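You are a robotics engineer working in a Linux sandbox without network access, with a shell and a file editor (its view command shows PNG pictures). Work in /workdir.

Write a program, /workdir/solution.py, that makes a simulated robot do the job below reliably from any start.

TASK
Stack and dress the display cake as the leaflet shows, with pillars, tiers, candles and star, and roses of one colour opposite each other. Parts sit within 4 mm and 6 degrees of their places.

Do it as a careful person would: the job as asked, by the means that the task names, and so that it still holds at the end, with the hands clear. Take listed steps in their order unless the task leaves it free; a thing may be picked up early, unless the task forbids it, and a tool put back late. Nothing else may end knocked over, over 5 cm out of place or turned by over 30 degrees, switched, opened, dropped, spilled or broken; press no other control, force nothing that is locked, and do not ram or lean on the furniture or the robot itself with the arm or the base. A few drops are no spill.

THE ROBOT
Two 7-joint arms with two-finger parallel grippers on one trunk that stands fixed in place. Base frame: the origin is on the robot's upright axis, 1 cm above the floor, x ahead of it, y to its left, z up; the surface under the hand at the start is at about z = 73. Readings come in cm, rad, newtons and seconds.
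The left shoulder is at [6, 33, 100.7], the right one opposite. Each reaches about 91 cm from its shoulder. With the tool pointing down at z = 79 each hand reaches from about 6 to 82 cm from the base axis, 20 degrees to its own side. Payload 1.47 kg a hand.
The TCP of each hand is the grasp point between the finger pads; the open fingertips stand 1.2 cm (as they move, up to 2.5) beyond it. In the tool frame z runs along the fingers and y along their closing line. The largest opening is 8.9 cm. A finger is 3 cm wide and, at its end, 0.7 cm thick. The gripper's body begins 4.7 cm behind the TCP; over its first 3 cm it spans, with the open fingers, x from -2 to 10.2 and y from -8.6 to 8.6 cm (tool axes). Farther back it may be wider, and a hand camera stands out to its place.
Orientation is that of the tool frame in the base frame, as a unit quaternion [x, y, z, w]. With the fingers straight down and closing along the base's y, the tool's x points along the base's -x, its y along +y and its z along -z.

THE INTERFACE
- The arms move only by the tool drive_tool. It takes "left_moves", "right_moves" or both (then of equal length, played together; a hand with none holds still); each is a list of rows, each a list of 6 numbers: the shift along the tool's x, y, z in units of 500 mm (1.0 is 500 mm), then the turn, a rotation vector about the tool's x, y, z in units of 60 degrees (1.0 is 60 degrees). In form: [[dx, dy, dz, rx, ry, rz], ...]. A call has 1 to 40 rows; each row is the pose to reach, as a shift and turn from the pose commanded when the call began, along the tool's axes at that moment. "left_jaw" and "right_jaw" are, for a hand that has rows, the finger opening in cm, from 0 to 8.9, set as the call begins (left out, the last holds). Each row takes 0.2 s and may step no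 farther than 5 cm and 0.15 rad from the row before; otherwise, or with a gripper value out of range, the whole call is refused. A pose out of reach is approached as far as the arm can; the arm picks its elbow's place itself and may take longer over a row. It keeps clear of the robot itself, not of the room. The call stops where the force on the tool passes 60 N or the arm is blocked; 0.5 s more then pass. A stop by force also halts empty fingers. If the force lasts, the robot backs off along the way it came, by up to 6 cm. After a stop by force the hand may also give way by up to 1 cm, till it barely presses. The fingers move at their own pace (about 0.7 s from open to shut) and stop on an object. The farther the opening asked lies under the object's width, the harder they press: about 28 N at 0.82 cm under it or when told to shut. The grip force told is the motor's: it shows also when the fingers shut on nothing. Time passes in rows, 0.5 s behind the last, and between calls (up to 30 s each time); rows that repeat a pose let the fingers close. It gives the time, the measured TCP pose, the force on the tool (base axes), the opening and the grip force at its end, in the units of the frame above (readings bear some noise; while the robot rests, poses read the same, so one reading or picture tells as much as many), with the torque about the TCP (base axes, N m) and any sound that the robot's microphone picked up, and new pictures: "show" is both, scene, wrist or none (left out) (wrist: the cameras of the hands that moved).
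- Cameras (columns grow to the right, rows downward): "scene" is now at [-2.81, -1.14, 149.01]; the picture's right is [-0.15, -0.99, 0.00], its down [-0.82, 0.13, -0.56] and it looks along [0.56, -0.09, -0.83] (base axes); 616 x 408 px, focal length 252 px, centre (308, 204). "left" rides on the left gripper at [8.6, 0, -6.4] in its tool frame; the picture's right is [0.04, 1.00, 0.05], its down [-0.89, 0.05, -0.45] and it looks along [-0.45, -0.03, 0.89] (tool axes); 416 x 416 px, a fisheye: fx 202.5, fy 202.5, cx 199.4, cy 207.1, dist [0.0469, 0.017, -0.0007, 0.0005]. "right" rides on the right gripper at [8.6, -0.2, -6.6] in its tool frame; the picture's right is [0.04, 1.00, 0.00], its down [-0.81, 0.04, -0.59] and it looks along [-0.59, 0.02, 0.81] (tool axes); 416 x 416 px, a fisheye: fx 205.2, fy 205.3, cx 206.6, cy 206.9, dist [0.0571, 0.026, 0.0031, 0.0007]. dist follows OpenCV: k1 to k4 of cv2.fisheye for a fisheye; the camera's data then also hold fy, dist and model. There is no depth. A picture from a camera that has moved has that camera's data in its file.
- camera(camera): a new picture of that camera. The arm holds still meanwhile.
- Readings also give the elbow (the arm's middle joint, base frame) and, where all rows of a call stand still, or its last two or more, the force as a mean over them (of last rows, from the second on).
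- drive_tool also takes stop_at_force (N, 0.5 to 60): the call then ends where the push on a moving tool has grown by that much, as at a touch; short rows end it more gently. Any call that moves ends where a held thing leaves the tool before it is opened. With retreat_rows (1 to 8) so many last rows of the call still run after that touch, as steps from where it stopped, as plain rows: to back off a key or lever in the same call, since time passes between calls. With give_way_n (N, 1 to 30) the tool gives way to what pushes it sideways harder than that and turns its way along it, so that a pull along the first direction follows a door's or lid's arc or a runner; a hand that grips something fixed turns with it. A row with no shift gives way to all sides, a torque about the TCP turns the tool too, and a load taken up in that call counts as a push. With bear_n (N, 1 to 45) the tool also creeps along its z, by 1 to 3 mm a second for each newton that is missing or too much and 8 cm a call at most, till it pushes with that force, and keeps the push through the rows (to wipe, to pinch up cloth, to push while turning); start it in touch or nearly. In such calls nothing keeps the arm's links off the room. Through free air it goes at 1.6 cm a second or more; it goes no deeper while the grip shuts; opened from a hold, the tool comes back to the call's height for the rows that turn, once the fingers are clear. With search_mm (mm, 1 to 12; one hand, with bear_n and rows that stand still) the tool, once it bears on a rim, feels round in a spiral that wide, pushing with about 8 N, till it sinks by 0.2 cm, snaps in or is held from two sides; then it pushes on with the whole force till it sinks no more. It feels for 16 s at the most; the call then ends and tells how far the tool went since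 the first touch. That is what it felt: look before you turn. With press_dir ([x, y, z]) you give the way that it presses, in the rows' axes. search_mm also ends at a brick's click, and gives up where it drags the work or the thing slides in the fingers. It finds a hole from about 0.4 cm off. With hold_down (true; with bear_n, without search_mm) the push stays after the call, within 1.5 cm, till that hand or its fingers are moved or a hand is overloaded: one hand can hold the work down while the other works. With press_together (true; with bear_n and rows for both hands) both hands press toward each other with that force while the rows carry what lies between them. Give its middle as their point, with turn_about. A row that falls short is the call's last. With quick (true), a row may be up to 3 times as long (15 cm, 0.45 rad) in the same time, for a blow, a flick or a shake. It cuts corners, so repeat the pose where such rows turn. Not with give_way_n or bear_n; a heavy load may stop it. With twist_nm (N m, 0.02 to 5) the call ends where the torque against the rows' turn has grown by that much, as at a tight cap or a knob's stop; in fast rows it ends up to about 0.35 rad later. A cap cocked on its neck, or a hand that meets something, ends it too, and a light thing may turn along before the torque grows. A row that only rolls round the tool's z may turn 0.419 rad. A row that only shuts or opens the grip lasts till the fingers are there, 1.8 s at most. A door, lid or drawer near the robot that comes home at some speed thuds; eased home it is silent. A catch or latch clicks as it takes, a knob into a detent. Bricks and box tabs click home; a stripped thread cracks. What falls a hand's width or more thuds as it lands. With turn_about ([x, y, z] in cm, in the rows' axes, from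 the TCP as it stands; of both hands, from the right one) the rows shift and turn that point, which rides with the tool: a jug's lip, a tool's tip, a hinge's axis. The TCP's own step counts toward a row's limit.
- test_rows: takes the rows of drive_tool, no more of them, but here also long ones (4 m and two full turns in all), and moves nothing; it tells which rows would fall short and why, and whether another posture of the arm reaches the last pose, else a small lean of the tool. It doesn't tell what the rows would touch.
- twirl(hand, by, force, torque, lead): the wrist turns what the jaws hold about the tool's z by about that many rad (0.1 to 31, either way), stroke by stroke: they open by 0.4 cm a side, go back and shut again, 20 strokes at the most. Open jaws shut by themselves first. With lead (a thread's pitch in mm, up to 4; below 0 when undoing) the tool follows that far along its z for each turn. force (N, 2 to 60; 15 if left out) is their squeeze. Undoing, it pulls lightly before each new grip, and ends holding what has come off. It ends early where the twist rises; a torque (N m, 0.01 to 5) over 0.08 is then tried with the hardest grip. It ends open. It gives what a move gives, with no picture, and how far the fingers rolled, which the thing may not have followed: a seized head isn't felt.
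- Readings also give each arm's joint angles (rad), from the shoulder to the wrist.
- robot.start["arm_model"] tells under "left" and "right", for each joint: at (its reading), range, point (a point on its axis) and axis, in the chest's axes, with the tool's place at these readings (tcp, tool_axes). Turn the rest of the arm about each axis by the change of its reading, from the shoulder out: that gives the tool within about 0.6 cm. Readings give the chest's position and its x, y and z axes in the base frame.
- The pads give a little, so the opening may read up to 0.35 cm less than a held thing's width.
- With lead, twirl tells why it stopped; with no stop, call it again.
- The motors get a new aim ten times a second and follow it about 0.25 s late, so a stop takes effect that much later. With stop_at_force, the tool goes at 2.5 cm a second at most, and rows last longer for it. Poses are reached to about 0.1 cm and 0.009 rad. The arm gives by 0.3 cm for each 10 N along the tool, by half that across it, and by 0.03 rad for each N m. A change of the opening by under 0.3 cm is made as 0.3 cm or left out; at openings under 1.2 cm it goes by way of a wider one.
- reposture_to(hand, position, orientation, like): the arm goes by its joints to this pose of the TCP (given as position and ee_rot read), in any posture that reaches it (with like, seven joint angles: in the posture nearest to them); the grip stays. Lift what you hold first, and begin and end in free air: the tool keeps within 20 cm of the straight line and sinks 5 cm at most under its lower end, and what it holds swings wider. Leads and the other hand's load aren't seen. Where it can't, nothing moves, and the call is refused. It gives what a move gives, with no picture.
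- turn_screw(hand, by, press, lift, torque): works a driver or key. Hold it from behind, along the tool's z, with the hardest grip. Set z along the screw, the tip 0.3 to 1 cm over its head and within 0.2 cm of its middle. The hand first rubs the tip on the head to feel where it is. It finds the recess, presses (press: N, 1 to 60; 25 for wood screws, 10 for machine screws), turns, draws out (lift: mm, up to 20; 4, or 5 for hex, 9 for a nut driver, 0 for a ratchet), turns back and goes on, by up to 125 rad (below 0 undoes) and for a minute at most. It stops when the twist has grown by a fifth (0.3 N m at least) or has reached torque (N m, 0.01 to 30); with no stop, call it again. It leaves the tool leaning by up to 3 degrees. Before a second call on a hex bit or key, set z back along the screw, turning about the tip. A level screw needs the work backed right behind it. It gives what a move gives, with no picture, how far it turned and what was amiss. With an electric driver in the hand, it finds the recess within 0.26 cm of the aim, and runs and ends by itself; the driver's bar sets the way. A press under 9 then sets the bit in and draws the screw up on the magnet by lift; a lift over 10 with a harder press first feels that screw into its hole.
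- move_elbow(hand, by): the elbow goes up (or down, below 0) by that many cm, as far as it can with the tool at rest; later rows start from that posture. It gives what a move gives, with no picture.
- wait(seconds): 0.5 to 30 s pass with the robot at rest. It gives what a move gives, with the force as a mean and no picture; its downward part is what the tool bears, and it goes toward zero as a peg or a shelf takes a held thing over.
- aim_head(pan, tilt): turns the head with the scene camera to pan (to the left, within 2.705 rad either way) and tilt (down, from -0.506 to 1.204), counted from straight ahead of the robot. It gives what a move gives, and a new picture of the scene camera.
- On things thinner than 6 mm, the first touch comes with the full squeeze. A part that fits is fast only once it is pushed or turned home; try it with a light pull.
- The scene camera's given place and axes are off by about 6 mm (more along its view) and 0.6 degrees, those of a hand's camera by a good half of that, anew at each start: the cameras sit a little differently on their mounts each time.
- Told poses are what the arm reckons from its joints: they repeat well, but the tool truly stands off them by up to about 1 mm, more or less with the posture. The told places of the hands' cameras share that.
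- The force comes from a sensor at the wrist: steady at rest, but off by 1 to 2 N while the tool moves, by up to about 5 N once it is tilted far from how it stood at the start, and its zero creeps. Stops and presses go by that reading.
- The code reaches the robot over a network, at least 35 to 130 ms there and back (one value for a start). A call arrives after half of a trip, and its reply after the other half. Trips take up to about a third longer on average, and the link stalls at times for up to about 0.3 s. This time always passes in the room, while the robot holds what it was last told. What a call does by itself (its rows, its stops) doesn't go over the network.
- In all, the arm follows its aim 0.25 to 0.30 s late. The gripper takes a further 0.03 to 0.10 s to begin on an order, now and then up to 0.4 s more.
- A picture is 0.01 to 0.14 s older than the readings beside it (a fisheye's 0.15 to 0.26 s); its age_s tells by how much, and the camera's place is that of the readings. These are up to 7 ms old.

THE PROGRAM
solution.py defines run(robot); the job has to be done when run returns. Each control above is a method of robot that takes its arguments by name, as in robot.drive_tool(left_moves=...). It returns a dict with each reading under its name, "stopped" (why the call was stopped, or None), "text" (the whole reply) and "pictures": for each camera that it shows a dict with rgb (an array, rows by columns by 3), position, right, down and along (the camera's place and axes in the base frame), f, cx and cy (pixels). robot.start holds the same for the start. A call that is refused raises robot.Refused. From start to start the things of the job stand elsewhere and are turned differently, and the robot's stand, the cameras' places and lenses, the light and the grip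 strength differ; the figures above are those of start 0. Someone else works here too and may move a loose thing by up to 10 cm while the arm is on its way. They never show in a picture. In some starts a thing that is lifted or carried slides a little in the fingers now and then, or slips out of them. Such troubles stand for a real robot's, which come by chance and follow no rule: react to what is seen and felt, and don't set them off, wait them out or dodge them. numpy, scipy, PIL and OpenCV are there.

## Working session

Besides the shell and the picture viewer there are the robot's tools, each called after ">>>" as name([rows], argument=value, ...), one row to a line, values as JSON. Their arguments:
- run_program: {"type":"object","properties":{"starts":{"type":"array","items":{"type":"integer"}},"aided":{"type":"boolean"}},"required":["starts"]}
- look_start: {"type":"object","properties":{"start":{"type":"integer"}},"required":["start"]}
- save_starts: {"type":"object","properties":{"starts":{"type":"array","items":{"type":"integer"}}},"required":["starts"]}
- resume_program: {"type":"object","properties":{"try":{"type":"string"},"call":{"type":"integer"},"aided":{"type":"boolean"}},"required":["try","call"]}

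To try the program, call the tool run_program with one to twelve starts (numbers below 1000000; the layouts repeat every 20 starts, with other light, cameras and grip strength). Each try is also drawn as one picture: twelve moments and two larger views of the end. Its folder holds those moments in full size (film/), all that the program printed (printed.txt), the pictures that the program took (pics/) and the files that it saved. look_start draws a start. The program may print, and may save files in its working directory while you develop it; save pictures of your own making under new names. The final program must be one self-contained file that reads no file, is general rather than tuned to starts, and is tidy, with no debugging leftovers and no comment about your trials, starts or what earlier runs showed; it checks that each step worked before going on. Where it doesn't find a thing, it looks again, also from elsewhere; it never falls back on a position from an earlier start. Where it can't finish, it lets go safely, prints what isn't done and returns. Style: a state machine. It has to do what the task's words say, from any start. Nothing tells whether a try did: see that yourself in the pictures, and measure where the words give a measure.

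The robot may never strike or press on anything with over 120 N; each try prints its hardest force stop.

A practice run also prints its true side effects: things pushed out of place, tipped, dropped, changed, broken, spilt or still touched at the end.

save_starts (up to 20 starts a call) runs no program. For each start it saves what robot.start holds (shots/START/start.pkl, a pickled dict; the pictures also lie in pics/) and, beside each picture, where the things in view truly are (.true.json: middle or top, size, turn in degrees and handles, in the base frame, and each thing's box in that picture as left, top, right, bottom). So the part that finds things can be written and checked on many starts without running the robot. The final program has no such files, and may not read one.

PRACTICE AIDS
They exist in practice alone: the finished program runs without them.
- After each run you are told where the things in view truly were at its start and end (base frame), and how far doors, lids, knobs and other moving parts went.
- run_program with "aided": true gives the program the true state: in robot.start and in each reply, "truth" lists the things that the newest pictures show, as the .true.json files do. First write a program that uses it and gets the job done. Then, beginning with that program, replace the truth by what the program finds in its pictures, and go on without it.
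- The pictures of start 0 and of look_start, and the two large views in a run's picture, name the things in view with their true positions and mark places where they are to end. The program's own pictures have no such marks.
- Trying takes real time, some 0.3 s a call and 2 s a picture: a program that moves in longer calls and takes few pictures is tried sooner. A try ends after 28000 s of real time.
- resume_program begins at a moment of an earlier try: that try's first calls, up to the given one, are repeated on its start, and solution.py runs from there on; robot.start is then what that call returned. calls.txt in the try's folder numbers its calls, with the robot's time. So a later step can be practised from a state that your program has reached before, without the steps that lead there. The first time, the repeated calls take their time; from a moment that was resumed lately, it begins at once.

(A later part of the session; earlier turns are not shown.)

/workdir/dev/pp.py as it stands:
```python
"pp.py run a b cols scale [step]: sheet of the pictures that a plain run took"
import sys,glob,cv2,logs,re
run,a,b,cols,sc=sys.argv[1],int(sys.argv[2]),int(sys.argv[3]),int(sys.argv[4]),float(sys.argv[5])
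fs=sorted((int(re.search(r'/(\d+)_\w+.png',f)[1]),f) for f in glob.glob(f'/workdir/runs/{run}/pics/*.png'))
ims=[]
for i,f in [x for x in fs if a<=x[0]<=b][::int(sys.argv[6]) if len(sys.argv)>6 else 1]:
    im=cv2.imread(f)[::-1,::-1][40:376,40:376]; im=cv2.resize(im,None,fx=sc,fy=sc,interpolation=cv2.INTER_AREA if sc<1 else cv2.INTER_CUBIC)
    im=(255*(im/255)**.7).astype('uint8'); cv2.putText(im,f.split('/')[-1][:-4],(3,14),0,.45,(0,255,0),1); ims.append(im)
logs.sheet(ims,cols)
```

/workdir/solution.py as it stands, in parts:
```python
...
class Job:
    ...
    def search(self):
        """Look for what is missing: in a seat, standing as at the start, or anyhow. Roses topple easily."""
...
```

>>> run_program(starts=[72,73,74,75,76,77,78,79,80,81,82,83])

```text
start 72: the program ran to its end; ended at 997 s after 625 calls; force stops 0; side effects: none; picture: runs/040_start72/film.png
truly, at the start (base frame, cm): bottom cake tier middle [64.2, 1.7, 78.8], turned -83.0 degrees; cake pillar middle [69.3, 28.2, 80.5], turned -14.0 degrees; cake pillar middle [75.5, 26.4, 80.5], turned 133.0 degrees; cake pillar middle [67.5, 22.0, 80.5], turned 87.0 degrees; cake pillar middle [73.7, 20.2, 80.5], turned -179.0 degrees; red sugar rose middle [68.1, -36.7, 76.8], turned 26.0 degrees; yellow sugar rose middle [55.1, -40.8, 76.8], turned 28.0 degrees; red sugar rose middle [62.7, -38.9, 76.8], turned 105.0 degrees; yellow sugar rose middle [54.4, -31.9, 76.8], turned -21.0 degrees; middle cake tier middle [52.9, 25.2, 79.4], turned -62.0 degrees; top cake tier middle [45.9, -13.6, 77.3], turned 72.0 degrees; cake candle middle [63.3, -17.3, 80.2], turned 97.0 degrees; cake candle middle [64.4, -22.6, 80.2], turned -10.0 degrees; cake candle middle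 [69.6, -16.0, 80.2], turned 56.0 degrees; cake candle middle [71.8, -26.6, 80.2], turned 175.0 degrees; star topper middle [70.7, -21.3, 80.3], turned -91.0 degrees
truly, at the end (base frame, cm): bottom cake tier middle [64.2, 1.7, 78.8], turned -83.0 degrees; cake pillar middle [67.9, -1.1, 83.7], turned 144.0 degrees; cake pillar middle [61.5, -1.9, 83.7], turned 84.0 degrees; cake pillar middle [60.6, 4.5, 83.7], turned 173.0 degrees; yellow sugar rose middle [63.3, 8.8, 82.9], turned 144.0 degrees; red sugar rose middle [57.1, 0.8, 82.9], turned 153.0 degrees; yellow sugar rose middle [65.1, -5.3, 82.9], turned 85.0 degrees; middle cake tier middle [64.3, 1.7, 92.0], turned -83.0 degrees; top cake tier middle [64.2, 1.6, 96.2], turned 138.0 degrees; cake candle middle [64.9, -2.7, 96.3], turned -132.0 degrees; cake candle middle [68.7, 2.2, 96.3], turned 36.0 degrees; cake candle middle [59.9, 1.2, 96.3], turned 109.0 degrees; cake candle middle [63.7, 6.1, 96.3], turned -144.0 degrees; star topper middle [64.2, 1.6, 101.3], turned -83.0 degrees; candy stick middle [47.6, 46.9, 78.1], turned 17.0 degrees; lollipop middle [53.9, 40.3, 78.7], turned -96.0 degrees
The cake is stacked and dressed.

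start 73: the program ran to its end; ended at 1159 s after 710 calls; force stops 0; side effects: none; picture: runs/040_start73/film.png
truly, at the start (base frame, cm): bottom cake tier middle [54.3, -0.6, 78.3], turned -89.0 degrees; cake pillar middle [37.9, 25.0, 79.8], turned 57.0 degrees; cake pillar middle [43.8, 24.7, 79.8], turned -82.0 degrees; cake pillar middle [37.6, 19.1, 79.8], turned -9.0 degrees; cake pillar middle [43.5, 18.8, 79.8], turned -140.0 degrees; yellow sugar rose middle [53.3, -38.7, 76.5], turned -69.0 degrees; red sugar rose middle [71.0, -17.6, 76.5], turned -82.0 degrees; yellow sugar rose middle [46.5, -35.2, 76.5], turned -112.0 degrees; red sugar rose middle [68.4, -37.5, 76.5], turned -70.0 degrees; middle cake tier middle [59.6, 21.9, 78.9], turned -61.0 degrees; top cake tier middle [36.5, -4.7, 76.9], turned 174.0 degrees; cake candle middle [57.1, -17.6, 79.6], turned -173.0 degrees; cake candle middle [58.3, -22.4, 79.6], turned 63.0 degrees; cake candle middle [62.8, -16.1, 79.6], turned 63.0 degrees; cake candle middle [65.3, -25.7, 79.6], turned -50.0 degrees; star topper middle [64.0, -20.9, 79.6], turned 71.0 degrees
truly, at the end (base frame, cm): bottom cake tier middle [54.3, -0.6, 78.3], turned -89.0 degrees; cake pillar middle [51.3, 2.2, 82.8], turned 45.0 degrees; cake pillar middle [51.3, -3.6, 82.8], turned -15.0 degrees; cake pillar middle [57.2, -3.5, 82.8], turned -136.0 degrees; yellow sugar rose middle [47.8, -0.7, 82.0], turned 16.0 degrees; red sugar rose middle [54.4, -7.1, 82.0], turned -11.0 degrees; red sugar rose middle [54.2, 5.9, 82.0], turned -16.0 degrees; middle cake tier middle [54.2, -0.6, 90.3], turned -89.0 degrees; top cake tier middle [54.2, -0.5, 94.2], turned 173.0 degrees; cake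 candle middle [54.2, 3.4, 94.3], turned 113.0 degrees; cake candle middle [54.2, -4.7, 94.3], turned -11.0 degrees; cake candle middle [50.2, -0.7, 94.3], turned 170.0 degrees; cake candle middle [58.3, -0.6, 94.3], turned -20.0 degrees; star topper middle [54.2, -0.5, 98.8], turned 91.0 degrees; lollipop middle [42.5, 38.4, 78.5], turned -132.0 degrees; lollipop middle [45.5, 41.7, 78.5], turned -132.0 degrees
grasp: the left hand was stopped on its way out
The cake is stacked and dressed.

start 74: the program ran to its end; ended at 1260 s after 759 calls; force stops 0; side effects: none; picture: runs/040_start74/film.png
truly, at the start (base frame, cm): bottom cake tier middle [48.9, -3.9, 77.0], turned -110.0 degrees; cake pillar middle [25.6, 26.8, 78.6], turned 2.0 degrees; cake pillar middle [31.3, 28.8, 78.6], turned 144.0 degrees; cake pillar middle [27.6, 21.1, 78.6], turned 58.0 degrees; cake pillar middle [33.3, 23.1, 78.6], turned -178.0 degrees; red sugar rose middle [50.4, -36.6, 75.1], turned 141.0 degrees; yellow sugar rose middle [61.5, -17.9, 75.1], turned 146.0 degrees; red sugar rose middle [60.7, -32.3, 75.1], turned -179.0 degrees; yellow sugar rose middle [29.7, -31.0, 75.1], turned -59.0 degrees; middle cake tier middle [43.1, -24.5, 77.6], turned -63.0 degrees; top cake tier middle [29.7, -13.7, 75.6], turned 88.0 degrees; cake candle middle [52.4, 17.5, 78.3], turned -120.0 degrees; cake candle middle [47.7, 19.3, 78.3], turned 1.0 degrees; cake candle middle [50.2, 11.9, 78.3], turned -78.0 degrees; cake candle middle [40.8, 15.5, 78.3], turned 59.0 degrees; star topper middle [45.5, 13.7, 78.4], turned -144.0 degrees
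truly, at the end (base frame, cm): bottom cake tier middle [48.9, -3.9, 77.0], turned -110.0 degrees; cake pillar middle [45.0, -5.7, 81.6], turned 164.0 degrees; red sugar rose middle [42.5, -1.7, 80.8], turned -129.0 degrees; yellow sugar rose middle [46.6, -10.2, 80.8], turned -58.0 degrees; middle cake tier middle [48.9, -3.9, 89.3], turned -110.0 degrees; top cake tier middle [48.8, -3.8, 93.3], turned 86.0 degrees; cake candle middle [50.3, 0.1, 93.4], turned -75.0 degrees; cake candle middle [45.0, -2.5, 93.4], turned 30.0 degrees; cake candle middle [52.7, -5.3, 93.4], turned -106.0 degrees; cake candle middle [47.4, -7.7, 93.4], turned 118.0 degrees; star topper middle [48.9, -3.8, 98.1], turned -110.0 degrees; lollipop middle [42.9, 39.1, 77.1], turned -81.0 degrees; lollipop middle [42.2, 43.7, 77.1], turned -81.0 degrees; candy stick middle [35.3, 43.9, 76.5], turned 9.0 degrees; pillar holder middle [29.4, 24.8, 75.5], turned -71.0 degrees; gingerbread man middle [41.4, 49.0, 77.5], turned -81.0 degrees
locate: the top tier is no longer where it was
The cake is stacked and dressed.

start 75: the program ran to its end; ended at 1087 s after 630 calls; force stops 0; side effects: none; picture: runs/040_start75/film.png
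truly, at the start (base frame, cm): bottom cake tier middle [41.4, -11.7, 78.4], turned -83.0 degrees; cake pillar middle [47.9, 12.7, 79.8], turned 74.0 degrees; cake pillar middle [52.6, 9.4, 79.8], turned 129.0 degrees; cake pillar middle [44.6, 7.9, 79.8], turned 113.0 degrees; cake pillar middle [49.4, 4.6, 79.8], turned 179.0 degrees; red sugar rose middle [23.9, -26.2, 76.6], turned -123.0 degrees; yellow sugar rose middle [57.4, -30.4, 76.6], turned 120.0 degrees; red sugar rose middle [62.7, -29.8, 76.6], turned -14.0 degrees; yellow sugar rose middle [43.0, -45.9, 76.6], turned 92.0 degrees; middle cake tier middle [32.2, 12.3, 78.9], turned -89.0 degrees; top cake tier middle [25.8, -15.1, 77.0], turned 76.0 degrees; cake candle middle [44.5, -28.7, 79.6], turned -60.0 degrees; cake candle middle [44.3, -33.5, 79.6], turned 169.0 degrees; cake candle middle [50.3, -28.9, 79.6], turned 16.0 degrees; cake candle middle [49.9, -38.5, 79.6], turned -7.0 degrees; star topper middle [50.1, -33.7, 79.7], turned -20.0 degrees
truly, at the end (base frame, cm): bottom cake tier middle [41.4, -11.6, 78.4], turned -83.0 degrees; cake pillar middle [38.8, -14.9, 82.7], turned 113.0 degrees; cake pillar middle [38.1, -9.1, 82.7], turned -163.0 degrees; red sugar rose middle [35.1, -12.4, 82.0], turned -133.0 degrees; yellow sugar rose middle [42.2, -18.0, 82.0], turned 122.0 degrees; yellow sugar rose middle [40.6, -5.4, 82.0], turned 83.0 degrees; middle cake tier middle [41.3, -11.7, 90.1], turned -83.0 degrees; top cake tier middle [41.3, -11.7, 93.9], turned 72.0 degrees; cake candle middle [41.8, -15.6, 94.0], turned -110.0 degrees; cake candle middle [45.3, -11.2, 94.0], turned -38.0 degrees; cake candle middle [37.4, -12.2, 94.0], turned 159.0 degrees; cake candle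 middle [40.9, -7.8, 94.0], turned -118.0 degrees; star topper middle [41.3, -11.8, 98.4], turned -83.0 degrees; lollipop middle [42.8, 34.1, 78.3], turned -125.0 degrees; lollipop middle [45.2, 37.5, 78.3], turned -125.0 degrees; candy stick middle [40.9, 42.0, 77.8], turned 34.0 degrees
The cake is stacked and dressed.

start 76: the program ran to its end; ended at 1070 s after 632 calls; force stops 0; side effects: none; picture: runs/040_start76/film.png
truly, at the start (base frame, cm): bottom cake tier middle [49.3, -3.5, 78.2], turned -106.0 degrees; cake pillar middle [41.5, -24.6, 79.7], turned -71.0 degrees; cake pillar middle [47.0, -22.7, 79.7], turned 120.0 degrees; cake pillar middle [43.4, -30.2, 79.7], turned 92.0 degrees; cake pillar middle [49.0, -28.2, 79.7], turned -54.0 degrees; red sugar rose middle [32.4, 4.0, 76.4], turned -91.0 degrees; yellow sugar rose middle [61.8, -30.6, 76.4], turned 26.0 degrees; red sugar rose middle [29.2, -34.5, 76.4], turned -89.0 degrees; yellow sugar rose middle [33.8, -10.4, 76.4], turned -36.0 degrees; middle cake tier middle [38.7, 25.0, 78.8], turned -49.0 degrees; top cake tier middle [26.2, -16.7, 76.8], turned 142.0 degrees; cake candle middle [62.6, 18.9, 79.4], turned -170.0 degrees; cake candle middle [57.7, 18.3, 79.4], turned -65.0 degrees; cake candle middle [63.3, 13.1, 79.4], turned 131.0 degrees; cake candle middle [53.6, 11.9, 79.4], turned 125.0 degrees; star topper middle [58.4, 12.5, 79.5], turned 48.0 degrees
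truly, at the end (base frame, cm): bottom cake tier middle [49.3, -3.5, 78.2], turned -106.0 degrees; cake pillar middle [45.6, -5.5, 82.6], turned -68.0 degrees; yellow sugar rose middle [51.1, 2.7, 81.8], turned 29.0 degrees; red sugar rose middle [43.1, -1.7, 81.8], turned -51.0 degrees; yellow sugar rose middle [47.5, -9.7, 81.8], turned -38.0 degrees; middle cake tier middle [49.2, -3.5, 90.1], turned -16.0 degrees; top cake tier middle [49.2, -3.6, 94.0], turned 140.0 degrees; cake candle middle [50.4, 0.3, 94.1], turned -43.0 degrees; cake candle middle [45.4, -2.4, 94.1], turned -11.0 degrees; cake candle middle [48.1, -7.4, 94.1], turned -169.0 degrees; star topper middle [49.2, -3.6, 98.6], turned 73.0 degrees; lollipop middle [37.5, 37.6, 78.2], turned -112.0 degrees; lollipop middle [39.2, 41.6, 78.2], turned -112.0 degrees; candy stick middle [33.7, 45.2, 77.7], turned -1.0 degrees; short tree half middle [43.7, 36.8, 78.3], turned -112.0 degrees; gingerbread man middle [41.2, 46.5, 78.6], turned -112.0 degrees
The cake is stacked and dressed.

start 77: the program ran to its end; ended at 1092 s after 646 calls; force stops 0; side effects: none; picture: runs/040_start77/film.png
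truly, at the start (base frame, cm): bottom cake tier middle [66.2, -12.6, 77.1], turned 72.0 degrees; cake pillar middle [72.6, 14.0, 78.7], turned -103.0 degrees; cake pillar middle [78.4, 11.2, 78.7], turned 27.0 degrees; cake pillar middle [69.9, 8.1, 78.7], turned 19.0 degrees; cake pillar middle [75.7, 5.4, 78.7], turned -175.0 degrees; red sugar rose middle [74.3, -38.8, 75.1], turned 107.0 degrees; yellow sugar rose middle [60.8, -43.4, 75.1], turned -159.0 degrees; red sugar rose middle [50.8, -15.7, 75.1], turned -69.0 degrees; yellow sugar rose middle [46.1, -41.9, 75.1], turned 92.0 degrees; middle cake tier middle [54.0, 10.1, 77.7], turned -122.0 degrees; top cake tier middle [47.8, -3.0, 75.6], turned -101.0 degrees; cake candle middle [62.8, -27.3, 78.5], turned -101.0 degrees; cake candle middle [61.5, -32.5, 78.5], turned 71.0 degrees; cake candle middle [69.0, -28.9, 78.5], turned 62.0 degrees; cake candle middle [66.4, -39.3, 78.5], turned -29.0 degrees; star topper middle [67.7, -34.1, 78.5], turned 173.0 degrees
truly, at the end (base frame, cm): bottom cake tier middle [66.2, -12.6, 77.1], turned 72.0 degrees; cake pillar middle [64.1, -8.5, 81.9], turned -63.0 degrees; cake pillar middle [62.1, -14.5, 81.9], turned 57.0 degrees; cake pillar middle [70.2, -10.6, 81.9], turned 16.0 degrees; cake pillar middle [68.2, -16.6, 81.9], turned 152.0 degrees; red sugar rose middle [59.5, -10.3, 81.1], turned 12.0 degrees; yellow sugar rose middle [63.9, -19.3, 81.1], turned -169.0 degrees; red sugar rose middle [72.9, -14.9, 81.1], turned -84.0 degrees; yellow sugar rose middle [68.5, -5.9, 81.1], turned 54.0 degrees; middle cake tier middle [66.2, -12.6, 90.1], turned -108.0 degrees; top cake tier middle [66.1, -12.5, 94.3], turned -114.0 degrees; cake candle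 middle [62.0, -11.2, 94.4], turned -168.0 degrees; cake candle middle [64.8, -16.7, 94.4], turned 114.0 degrees; cake candle middle [70.3, -13.9, 94.4], turned 11.0 degrees; cake candle middle [67.6, -8.4, 94.4], turned 26.0 degrees; star topper middle [66.1, -12.5, 99.4], turned -109.0 degrees
The cake is stacked and dressed.

start 78: the program ran to its end; ended at 1033 s after 614 calls; force stops 0; side effects: none; picture: runs/040_start78/film.png
truly, at the start (base frame, cm): bottom cake tier middle [67.9, -6.7, 76.9], turned 7.0 degrees; cake pillar middle [69.0, 16.7, 78.3], turned -103.0 degrees; cake pillar middle [74.2, 18.9, 78.3], turned -96.0 degrees; cake pillar middle [71.2, 11.5, 78.3], turned -123.0 degrees; cake pillar middle [76.3, 13.7, 78.3], turned -36.0 degrees; red sugar rose middle [50.4, -37.5, 75.2], turned 166.0 degrees; yellow sugar rose middle [69.2, -44.2, 75.2], turned 122.0 degrees; red sugar rose middle [41.2, -37.9, 75.2], turned -45.0 degrees; yellow sugar rose middle [62.6, -48.2, 75.2], turned 74.0 degrees; middle cake tier middle [49.4, -22.6, 77.5], turned 88.0 degrees; top cake tier middle [47.9, -2.4, 75.6], turned -44.0 degrees; cake candle middle [68.0, -21.7, 78.1], turned 41.0 degrees; cake candle middle [66.9, -26.3, 78.1], turned 174.0 degrees; cake candle middle [73.5, -23.1, 78.1], turned 61.0 degrees; cake candle middle [71.2, -32.1, 78.1], turned 80.0 degrees; star topper middle [72.3, -27.6, 78.2], turned -141.0 degrees
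truly, at the end (base frame, cm): bottom cake tier middle [67.9, -6.7, 76.9], turned 7.0 degrees; cake pillar middle [71.0, -9.1, 81.1], turned -119.0 degrees; cake pillar middle [64.7, -4.3, 81.1], turned -128.0 degrees; cake pillar middle [70.3, -3.6, 81.1], turned -128.0 degrees; cake pillar middle [65.4, -9.8, 81.1], turned 16.0 degrees; red sugar rose middle [74.1, -5.9, 80.4], turned -158.0 degrees; yellow sugar rose middle [68.6, -12.8, 80.4], turned 92.0 degrees; red sugar rose middle [61.7, -7.4, 80.4], turned -64.0 degrees; yellow sugar rose middle [67.1, -0.6, 80.4], turned 117.0 degrees; middle cake tier middle [67.8, -6.7, 88.3], turned 97.0 degrees; top cake tier middle [67.7, -6.7, 91.9], turned -46.0 degrees; cake candle middle [67.3, -3.0, 92.0], turned 87.0 degrees; cake candle middle [68.3, -10.5, 92.0], turned -134.0 degrees; cake candle middle [64.0, -7.3, 92.0], turned 144.0 degrees; cake candle middle [71.6, -6.3, 92.0], turned 140.0 degrees; star topper middle [67.8, -6.8, 96.3], turned -81.0 degrees
The cake is stacked and dressed.

start 79: the program ran to its end; ended at 1193 s after 699 calls; force stops 0; side effects: none; picture: runs/040_start79/film.png
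truly, at the start (base frame, cm): bottom cake tier middle [51.1, -13.1, 77.2], turned -113.0 degrees; cake pillar middle [41.9, -28.1, 78.7], turned -58.0 degrees; cake pillar middle [47.4, -30.2, 78.7], turned -129.0 degrees; cake pillar middle [39.8, -33.6, 78.7], turned -84.0 degrees; cake pillar middle [45.2, -35.7, 78.7], turned 2.0 degrees; red sugar rose middle [47.6, -47.8, 75.4], turned 134.0 degrees; yellow sugar rose middle [59.3, -31.6, 75.4], turned -77.0 degrees; red sugar rose middle [34.8, -15.4, 75.4], turned -47.0 degrees; yellow sugar rose middle [67.4, -19.5, 75.4], turned -28.0 degrees; middle cake tier middle [43.4, 16.3, 77.8], turned -79.0 degrees; top cake tier middle [35.7, -5.4, 75.8], turned 11.0 degrees; cake candle middle [62.1, 18.4, 78.5], turned 25.0 degrees; cake candle middle [60.3, 13.8, 78.5], turned -96.0 degrees; cake candle middle [67.5, 16.3, 78.5], turned -11.0 degrees; cake candle middle [64.0, 7.1, 78.5], turned 151.0 degrees; star topper middle [65.8, 11.7, 78.5], turned -177.0 degrees
truly, at the end (base frame, cm): bottom cake tier middle [51.1, -13.1, 77.2], turned -113.0 degrees; cake pillar middle [52.7, -16.9, 81.7], turned -128.0 degrees; cake pillar middle [47.3, -14.7, 81.7], turned -120.0 degrees; red sugar rose middle [45.2, -10.6, 80.9], turned -158.0 degrees; yellow sugar rose middle [53.6, -7.1, 80.9], turned -74.0 degrees; yellow sugar rose middle [48.6, -19.1, 80.9], turned -23.0 degrees; middle cake tier middle [51.1, -13.1, 89.2], turned -113.0 degrees; top cake tier middle [51.1, -13.2, 93.0], turned 7.0 degrees; cake candle middle [54.7, -14.7, 93.1], turned -36.0 degrees; cake candle middle [49.4, -16.8, 93.1], turned -159.0 degrees; cake candle middle [52.6, -9.4, 93.1], turned 18.0 degrees; cake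 candle middle [47.4, -11.6, 93.1], turned 90.0 degrees; star topper middle [51.1, -13.2, 97.6], turned -113.0 degrees; pillar holder middle [43.5, -32.0, 75.7], turned -111.0 degrees; candy stick middle [47.2, 39.8, 76.6], turned 84.0 degrees; lollipop middle [52.9, 33.6, 77.2], turned -96.0 degrees
The cake is stacked and dressed.

start 80: the program ran to its end; ended at 1137 s after 690 calls; force stops 0; side effects: none; picture: runs/040_start80/film.png
truly, at the start (base frame, cm): bottom cake tier middle [55.7, -5.3, 76.9], turned -65.0 degrees; cake pillar middle [55.7, 24.0, 78.6], turned -153.0 degrees; cake pillar middle [61.9, 25.0, 78.6], turned 179.0 degrees; cake pillar middle [56.6, 17.8, 78.6], turned -95.0 degrees; cake pillar middle [62.9, 18.7, 78.6], turned 89.0 degrees; yellow sugar rose middle [42.9, -27.1, 75.0], turned -172.0 degrees; red sugar rose middle [41.6, -10.3, 75.0], turned -150.0 degrees; yellow sugar rose middle [59.3, -34.9, 75.0], turned -92.0 degrees; red sugar rose middle [38.7, -34.6, 75.0], turned 40.0 degrees; middle cake tier middle [39.9, 19.1, 77.6], turned -164.0 degrees; top cake tier middle [37.7, -2.3, 75.5], turned 32.0 degrees; cake candle middle [56.6, -20.9, 78.3], turned -70.0 degrees; cake candle middle [57.5, -26.1, 78.3], turned 109.0 degrees; cake candle middle [62.8, -19.8, 78.3], turned -161.0 degrees; cake candle middle [64.6, -30.2, 78.3], turned -38.0 degrees; star topper middle [63.7, -25.0, 78.4], turned -120.0 degrees
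truly, at the end (base frame, cm): bottom cake tier middle [55.7, -5.3, 76.9], turned -65.0 degrees; cake pillar middle [54.1, -9.4, 81.7], turned 174.0 degrees; cake pillar middle [51.5, -3.7, 81.7], turned 93.0 degrees; red sugar rose middle [52.8, 1.1, 80.9], turned -150.0 degrees; yellow sugar rose middle [49.4, -8.2, 80.9], turned -126.0 degrees; red sugar rose middle [58.6, -11.6, 80.9], turned 19.0 degrees; middle cake tier middle [55.8, -5.2, 89.8], turned -156.0 degrees; top cake tier middle [55.7, -5.3, 93.9], turned 31.0 degrees; cake candle middle [51.8, -7.0, 94.0], turned 156.0 degrees; cake candle middle [57.6, -9.2, 94.0], turned 65.0 degrees; cake candle middle [54.0, -1.3, 94.0], turned 155.0 degrees; cake candle middle [59.7, -3.5, 94.0], turned -145.0 degrees; star topper middle [55.7, -5.3, 98.9], turned -66.0 degrees; candy stick middle [43.6, 38.0, 76.1], turned 122.0 degrees; lollipop middle [49.5, 40.3, 76.6], turned -59.0 degrees; gingerbread man middle [46.9, 44.5, 77.0], turned -59.0 degrees
The cake is stacked and dressed.

start 81: the program ran to its end; ended at 2344 s after 1370 calls; force stops 0; side effects: none; picture: runs/040_start81/film.png
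truly, at the start (base frame, cm): bottom cake tier middle [58.2, -5.3, 78.5], turned -91.0 degrees; cake pillar middle [41.5, 22.2, 80.0], turned -78.0 degrees; cake pillar middle [47.2, 23.1, 80.0], turned 68.0 degrees; cake pillar middle [42.5, 16.5, 80.0], turned -47.0 degrees; cake pillar middle [48.1, 17.4, 80.0], turned -58.0 degrees; yellow sugar rose middle [76.6, -25.3, 76.7], turned 45.0 degrees; red sugar rose middle [71.7, 0.3, 76.7], turned -132.0 degrees; yellow sugar rose middle [75.0, -5.9, 76.7], turned 33.0 degrees; red sugar rose middle [76.3, -31.3, 76.7], turned 26.0 degrees; middle cake tier middle [59.1, 18.0, 79.1], turned -69.0 degrees; top cake tier middle [39.8, 5.0, 77.2], turned -47.0 degrees; cake candle middle [57.9, -20.4, 79.8], turned 4.0 degrees; cake candle middle [57.9, -25.2, 79.8], turned -32.0 degrees; cake candle middle [63.7, -20.5, 79.8], turned -41.0 degrees; cake candle middle [63.6, -30.1, 79.8], turned 137.0 degrees; star topper middle [63.6, -25.3, 79.8], turned 31.0 degrees
truly, at the end (base frame, cm): bottom cake tier middle [58.2, -5.3, 78.5], turned -91.0 degrees; cake pillar middle [55.3, -2.4, 82.9], turned -78.0 degrees; cake pillar middle [55.2, -8.1, 82.9], turned 87.0 degrees; cake pillar middle [60.9, -8.2, 82.9], turned -45.0 degrees; red sugar rose middle [58.0, -11.6, 82.1], turned -110.0 degrees; yellow sugar rose middle [51.8, -5.1, 82.1], turned 57.0 degrees; red sugar rose middle [58.2, 1.1, 82.1], turned -1.0 degrees; middle cake tier middle [58.1, -5.3, 90.3], turned -92.0 degrees; top cake tier middle [58.1, -5.3, 94.0], turned -49.0 degrees; cake candle middle [58.0, -9.2, 94.1], turned -56.0 degrees; cake candle middle [58.2, -1.4, 94.1], turned 86.0 degrees; cake candle middle [54.2, -5.2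, 94.1], turned -28.0 degrees; cake candle middle [62.1, -5.4, 94.1], turned 166.0 degrees; star topper middle [58.1, -5.3, 98.6], turned 88.0 degrees; candy stick middle [46.4, 42.1, 78.3], turned 10.0 degrees; lollipop middle [53.7, 36.5, 78.9], turned -87.0 degrees
locate: the yellow rose is no longer where it was
set_down: the yellow rose had to be set down
set_down: the yellow rose had to be set down
set_down: the yellow rose had to be set down
set_down: the yellow rose had to be set down
set_down: the yellow rose had to be set down
set_down: the yellow rose had to be set down
set_down: the yellow rose had to be set down
set_down: the yellow rose had to be set down
set_down: the yellow rose had to be set down
set_down: the yellow rose had to be set down
set_down: the yellow rose had to be set down
set_down: the yellow rose had to be set down
set_down: the yellow rose had to be set down
set_down: the yellow rose had to be set down
The cake is stacked and dressed.

start 82: the program ran to its end; ended at 1075 s after 632 calls; force stops 0; side effects: none; picture: runs/040_start82/film.png
truly, at the start (base frame, cm): bottom cake tier middle [57.2, -2.9, 77.9], turned -95.0 degrees; cake pillar middle [38.0, 26.9, 79.3], turned 166.0 degrees; cake pillar middle [43.7, 27.3, 79.3], turned 109.0 degrees; cake pillar middle [38.4, 21.2, 79.3], turned 75.0 degrees; cake pillar middle [44.1, 21.6, 79.3], turned 8.0 degrees; yellow sugar rose middle [37.2, -37.7, 76.1], turned 120.0 degrees; red sugar rose middle [33.4, -8.9, 76.1], turned 123.0 degrees; yellow sugar rose middle [42.5, -9.2, 76.1], turned -159.0 degrees; red sugar rose middle [59.3, -39.8, 76.1], turned -112.0 degrees; middle cake tier middle [63.6, 19.4, 78.4], turned -80.0 degrees;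 top cake tier middle [42.1, 3.2, 76.5], turned 155.0 degrees; cake candle middle [52.5, -19.2, 79.1], turned -40.0 degrees; cake candle middle [53.0, -23.9, 79.1], turned 136.0 degrees; cake candle middle [58.2, -18.6, 79.1], turned -80.0 degrees; cake candle middle [59.2, -28.2, 79.1], turned -87.0 degrees; star topper middle [58.7, -23.4, 79.2], turned 168.0 degrees
truly, at the end (base frame, cm): bottom cake tier middle [57.2, -2.9, 77.9], turned -95.0 degrees; cake pillar middle [54.0, -5.5, 82.2], turned 159.0 degrees; cake pillar middle [59.7, -6.0, 82.2], turned 99.0 degrees; cake pillar middle [54.6, 0.2, 82.2], turned 70.0 degrees; yellow sugar rose middle [50.9, -2.3, 81.5], turned 114.0 degrees; red sugar rose middle [57.8, 3.4, 81.5], turned 131.0 degrees; red sugar rose middle [56.5, -9.2, 81.5], turned -46.0 degrees; middle cake tier middle [57.2, -2.9, 89.5], turned -96.0 degrees; top cake tier middle [57.1, -2.9, 93.3], turned 154.0 degrees; cake candle middle [57.5, 0.9, 93.4], turned -111.0 degrees; cake candle middle [56.8, -6.8, 93.4], turned -126.0 degrees; cake candle middle [53.2, -2.5, 93.4], turned -48.0 degrees; cake candle middle [61.1, -3.3, 93.4], turned -159.0 degrees; star topper middle [57.1, -2.9, 97.8], turned 85.0 degrees; candy stick middle [39.1, 41.7, 77.2], turned 112.0 degrees; lollipop middle [45.1, 42.9, 77.8], turned -68.0 degrees
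The cake is stacked and dressed.

start 83: the program ran to its end; ended at 1117 s after 664 calls; force stops 0; side effects: none; picture: runs/040_start83/film.png
truly, at the start (base frame, cm): bottom cake tier middle [52.0, -7.2, 76.6], turned -97.0 degrees; cake pillar middle [60.3, 14.3, 78.1], turned -75.0 degrees; cake pillar middle [66.1, 14.3, 78.1], turned -59.0 degrees; cake pillar middle [60.3, 8.5, 78.1], turned -74.0 degrees; cake pillar middle [66.1, 8.5, 78.1], turned -118.0 degrees; yellow sugar rose middle [65.5, -21.6, 74.9], turned 93.0 degrees; red sugar rose middle [34.9, -31.1, 74.9], turned 33.0 degrees; yellow sugar rose middle [29.6, -6.3, 74.9], turned -26.0 degrees; red sugar rose middle [41.8, -39.0, 74.9], turned 89.0 degrees; middle cake tier middle [45.8, 19.1, 77.2], turned -78.0 degrees; top cake tier middle [35.4, -17.2, 75.3], turned 179.0 degrees; cake candle middle [46.7, -22.7, 77.9], turned -61.0 degrees; cake candle middle [47.4, -27.4, 77.9], turned -19.0 degrees; cake candle middle [52.4, -21.9, 77.9], turned -146.0 degrees; cake candle middle [53.8, -31.4, 77.9], turned 163.0 degrees; star topper middle [53.1, -26.6, 77.9], turned -102.0 degrees
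truly, at the end (base frame, cm): bottom cake tier middle [52.0, -7.2, 76.6], turned -97.0 degrees; cake pillar middle [48.8, -9.7, 81.0], turned -76.0 degrees; yellow sugar rose middle [58.2, -8.0, 80.2], turned 97.0 degrees; red sugar rose middle [52.7, -1.0, 80.2], turned 32.0 degrees; yellow sugar rose middle [45.7, -6.5, 80.2], turned -27.0 degrees; red sugar rose middle [51.2, -13.6, 80.2], turned 118.0 degrees; middle cake tier middle [52.0, -7.2, 88.3], turned -97.0 degrees; top cake tier middle [51.9, -7.3, 92.1], turned 176.0 degrees; cake candle middle [55.9, -7.7, 92.2], turned -33.0 degrees; cake candle middle [51.4, -11.2, 92.2], turned -94.0 degrees; cake candle middle [52.5, -3.4, 92.2], turned 2.0 degrees; cake candle middle [48.1, -6.8, 92.2], turned 72.0 degrees; star topper middle [51.9, -7.3, 96.6], turned -98.0 degrees; lollipop middle [44.1, 35.1, 77.1], turned -130.0 degrees; lollipop middle [47.1, 38.7, 77.1], turned -130.0 degrees; candy stick middle [42.5, 44.1, 76.5], turned 130.0 degrees
The cake is stacked and dressed.
```

```bash
cd /workdir/dev; md5sum ../solution.py; python - <<'EOF'
import glob,re,json,numpy as np
fs=sorted((int(re.search(r'/(\d+)_\w+.png',f)[1]),f) for f in glob.glob('/workdir/runs/040_start81/pics/*.png'))
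print(len(fs),[i for i,f in fs][20:140:4])
print(glob.glob('/workdir/runs/040_start81/pics/*.json')[:1])
EOF
python pp.py 040_start81 150 560 10 0.45
```

```text
dca581d3d55631fc196f6a95c1a8efbc  ../solution.py
296 [83, 108, 128, 154, 179, 202, 229, 242, 258, 283, 295, 313, 338, 357, 381, 393, 411, 433, 447, 466, 487, 500, 519, 538, 551, 574, 587, 602, 623, 636]
['/workdir/runs/040_start81/pics/1263_right.json']
```

View /workdir/pics/m.png

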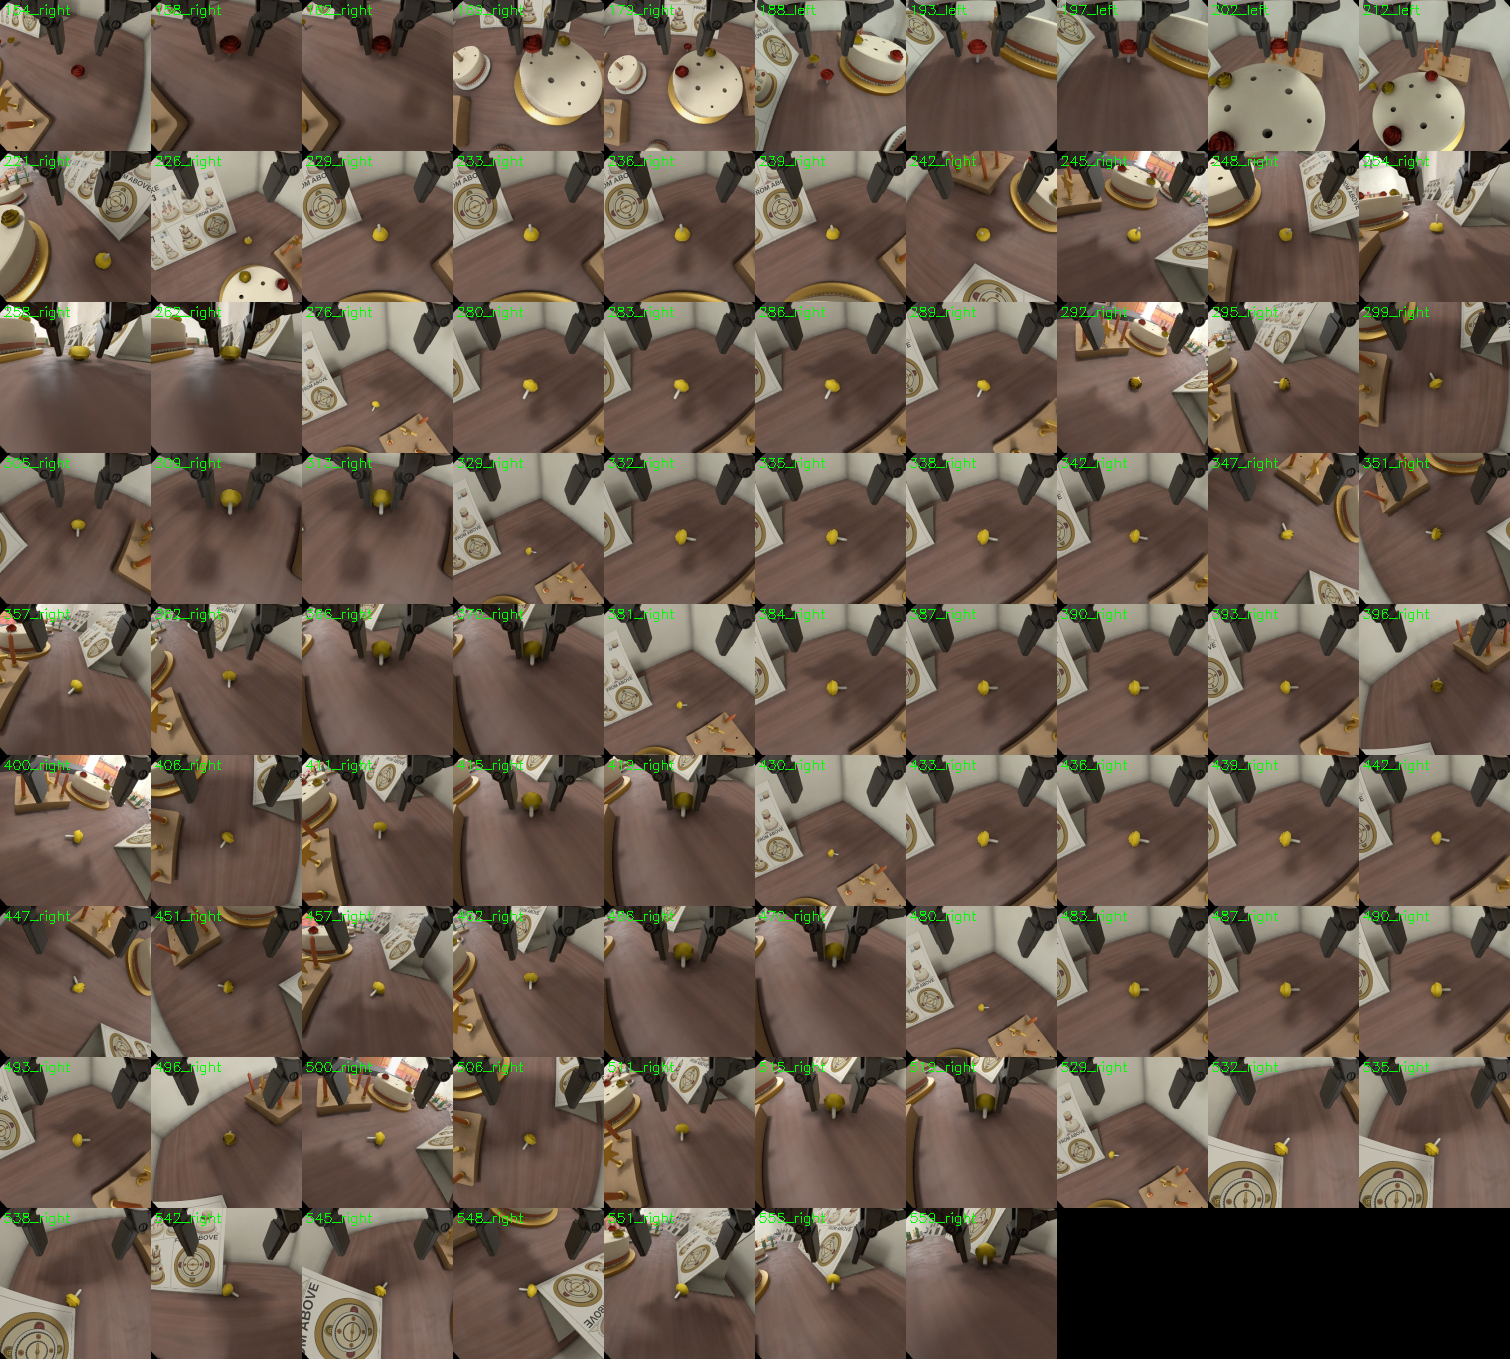

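```bash
cd /workdir && md5sum solution.py backup_clean_2.py && wc -l solution.py && ls && ls dev | head -100
```

```text
dca581d3d55631fc196f6a95c1a8efbc  solution.py
dca581d3d55631fc196f6a95c1a8efbc  backup_clean_2.py
2095 solution.py
backup_clean_1.py
backup_clean_2.py
build.sh
dev
pics
runs
shots
solution.py
src
start0
tab.py
base.py
both.sh
cal0.pkl
callof.py
cals.pkl
cam.py
e1.py
e10.py
e11.py
e12.py
e13.py
e14.py
e15.py
e16.py
e17.py
e18.py
e19.py
e2.py
e3.py
e4.py
e5.py
e6.py
e7.py
e8.py
e9.py
ed.py
fake.py
harness.py
held.py
job_drop.py
job_run.py
kin.py
lab.py
leaf.py
log.pkl
logs.py
mk.py
mont.py
ms.py
mv.py
o0.txt
o1.txt
ob.py
ortho.py
ov.py
pairs.pkl
pp.py
rect.py
replay.py
rose_aims.pkl
sc.py
scenes0.pkl
scenes1.pkl
show.py
sight0.pkl
sight1.pkl
survey_run.py
t1.py
t10.py
t11.py
t12.py
t13.py
t14.py
t15.py
t16.py
t17.py
t18.py
t18b.py
t19.py
t2.py
t20.py
t21.py
t22.py
t23.py
t24.py
t25.py
t26.py
t27.py
t28.py
t29.py
t3.py
t30.py
t31.py
t32.py
t33.py
t34.py
t35.py
t36.py
t37.py
t38.py
t39.py
t4.py
t40.py
t41.py
t42.py
t43.py
t44.py
t45.py
t46.py
t47.py
```

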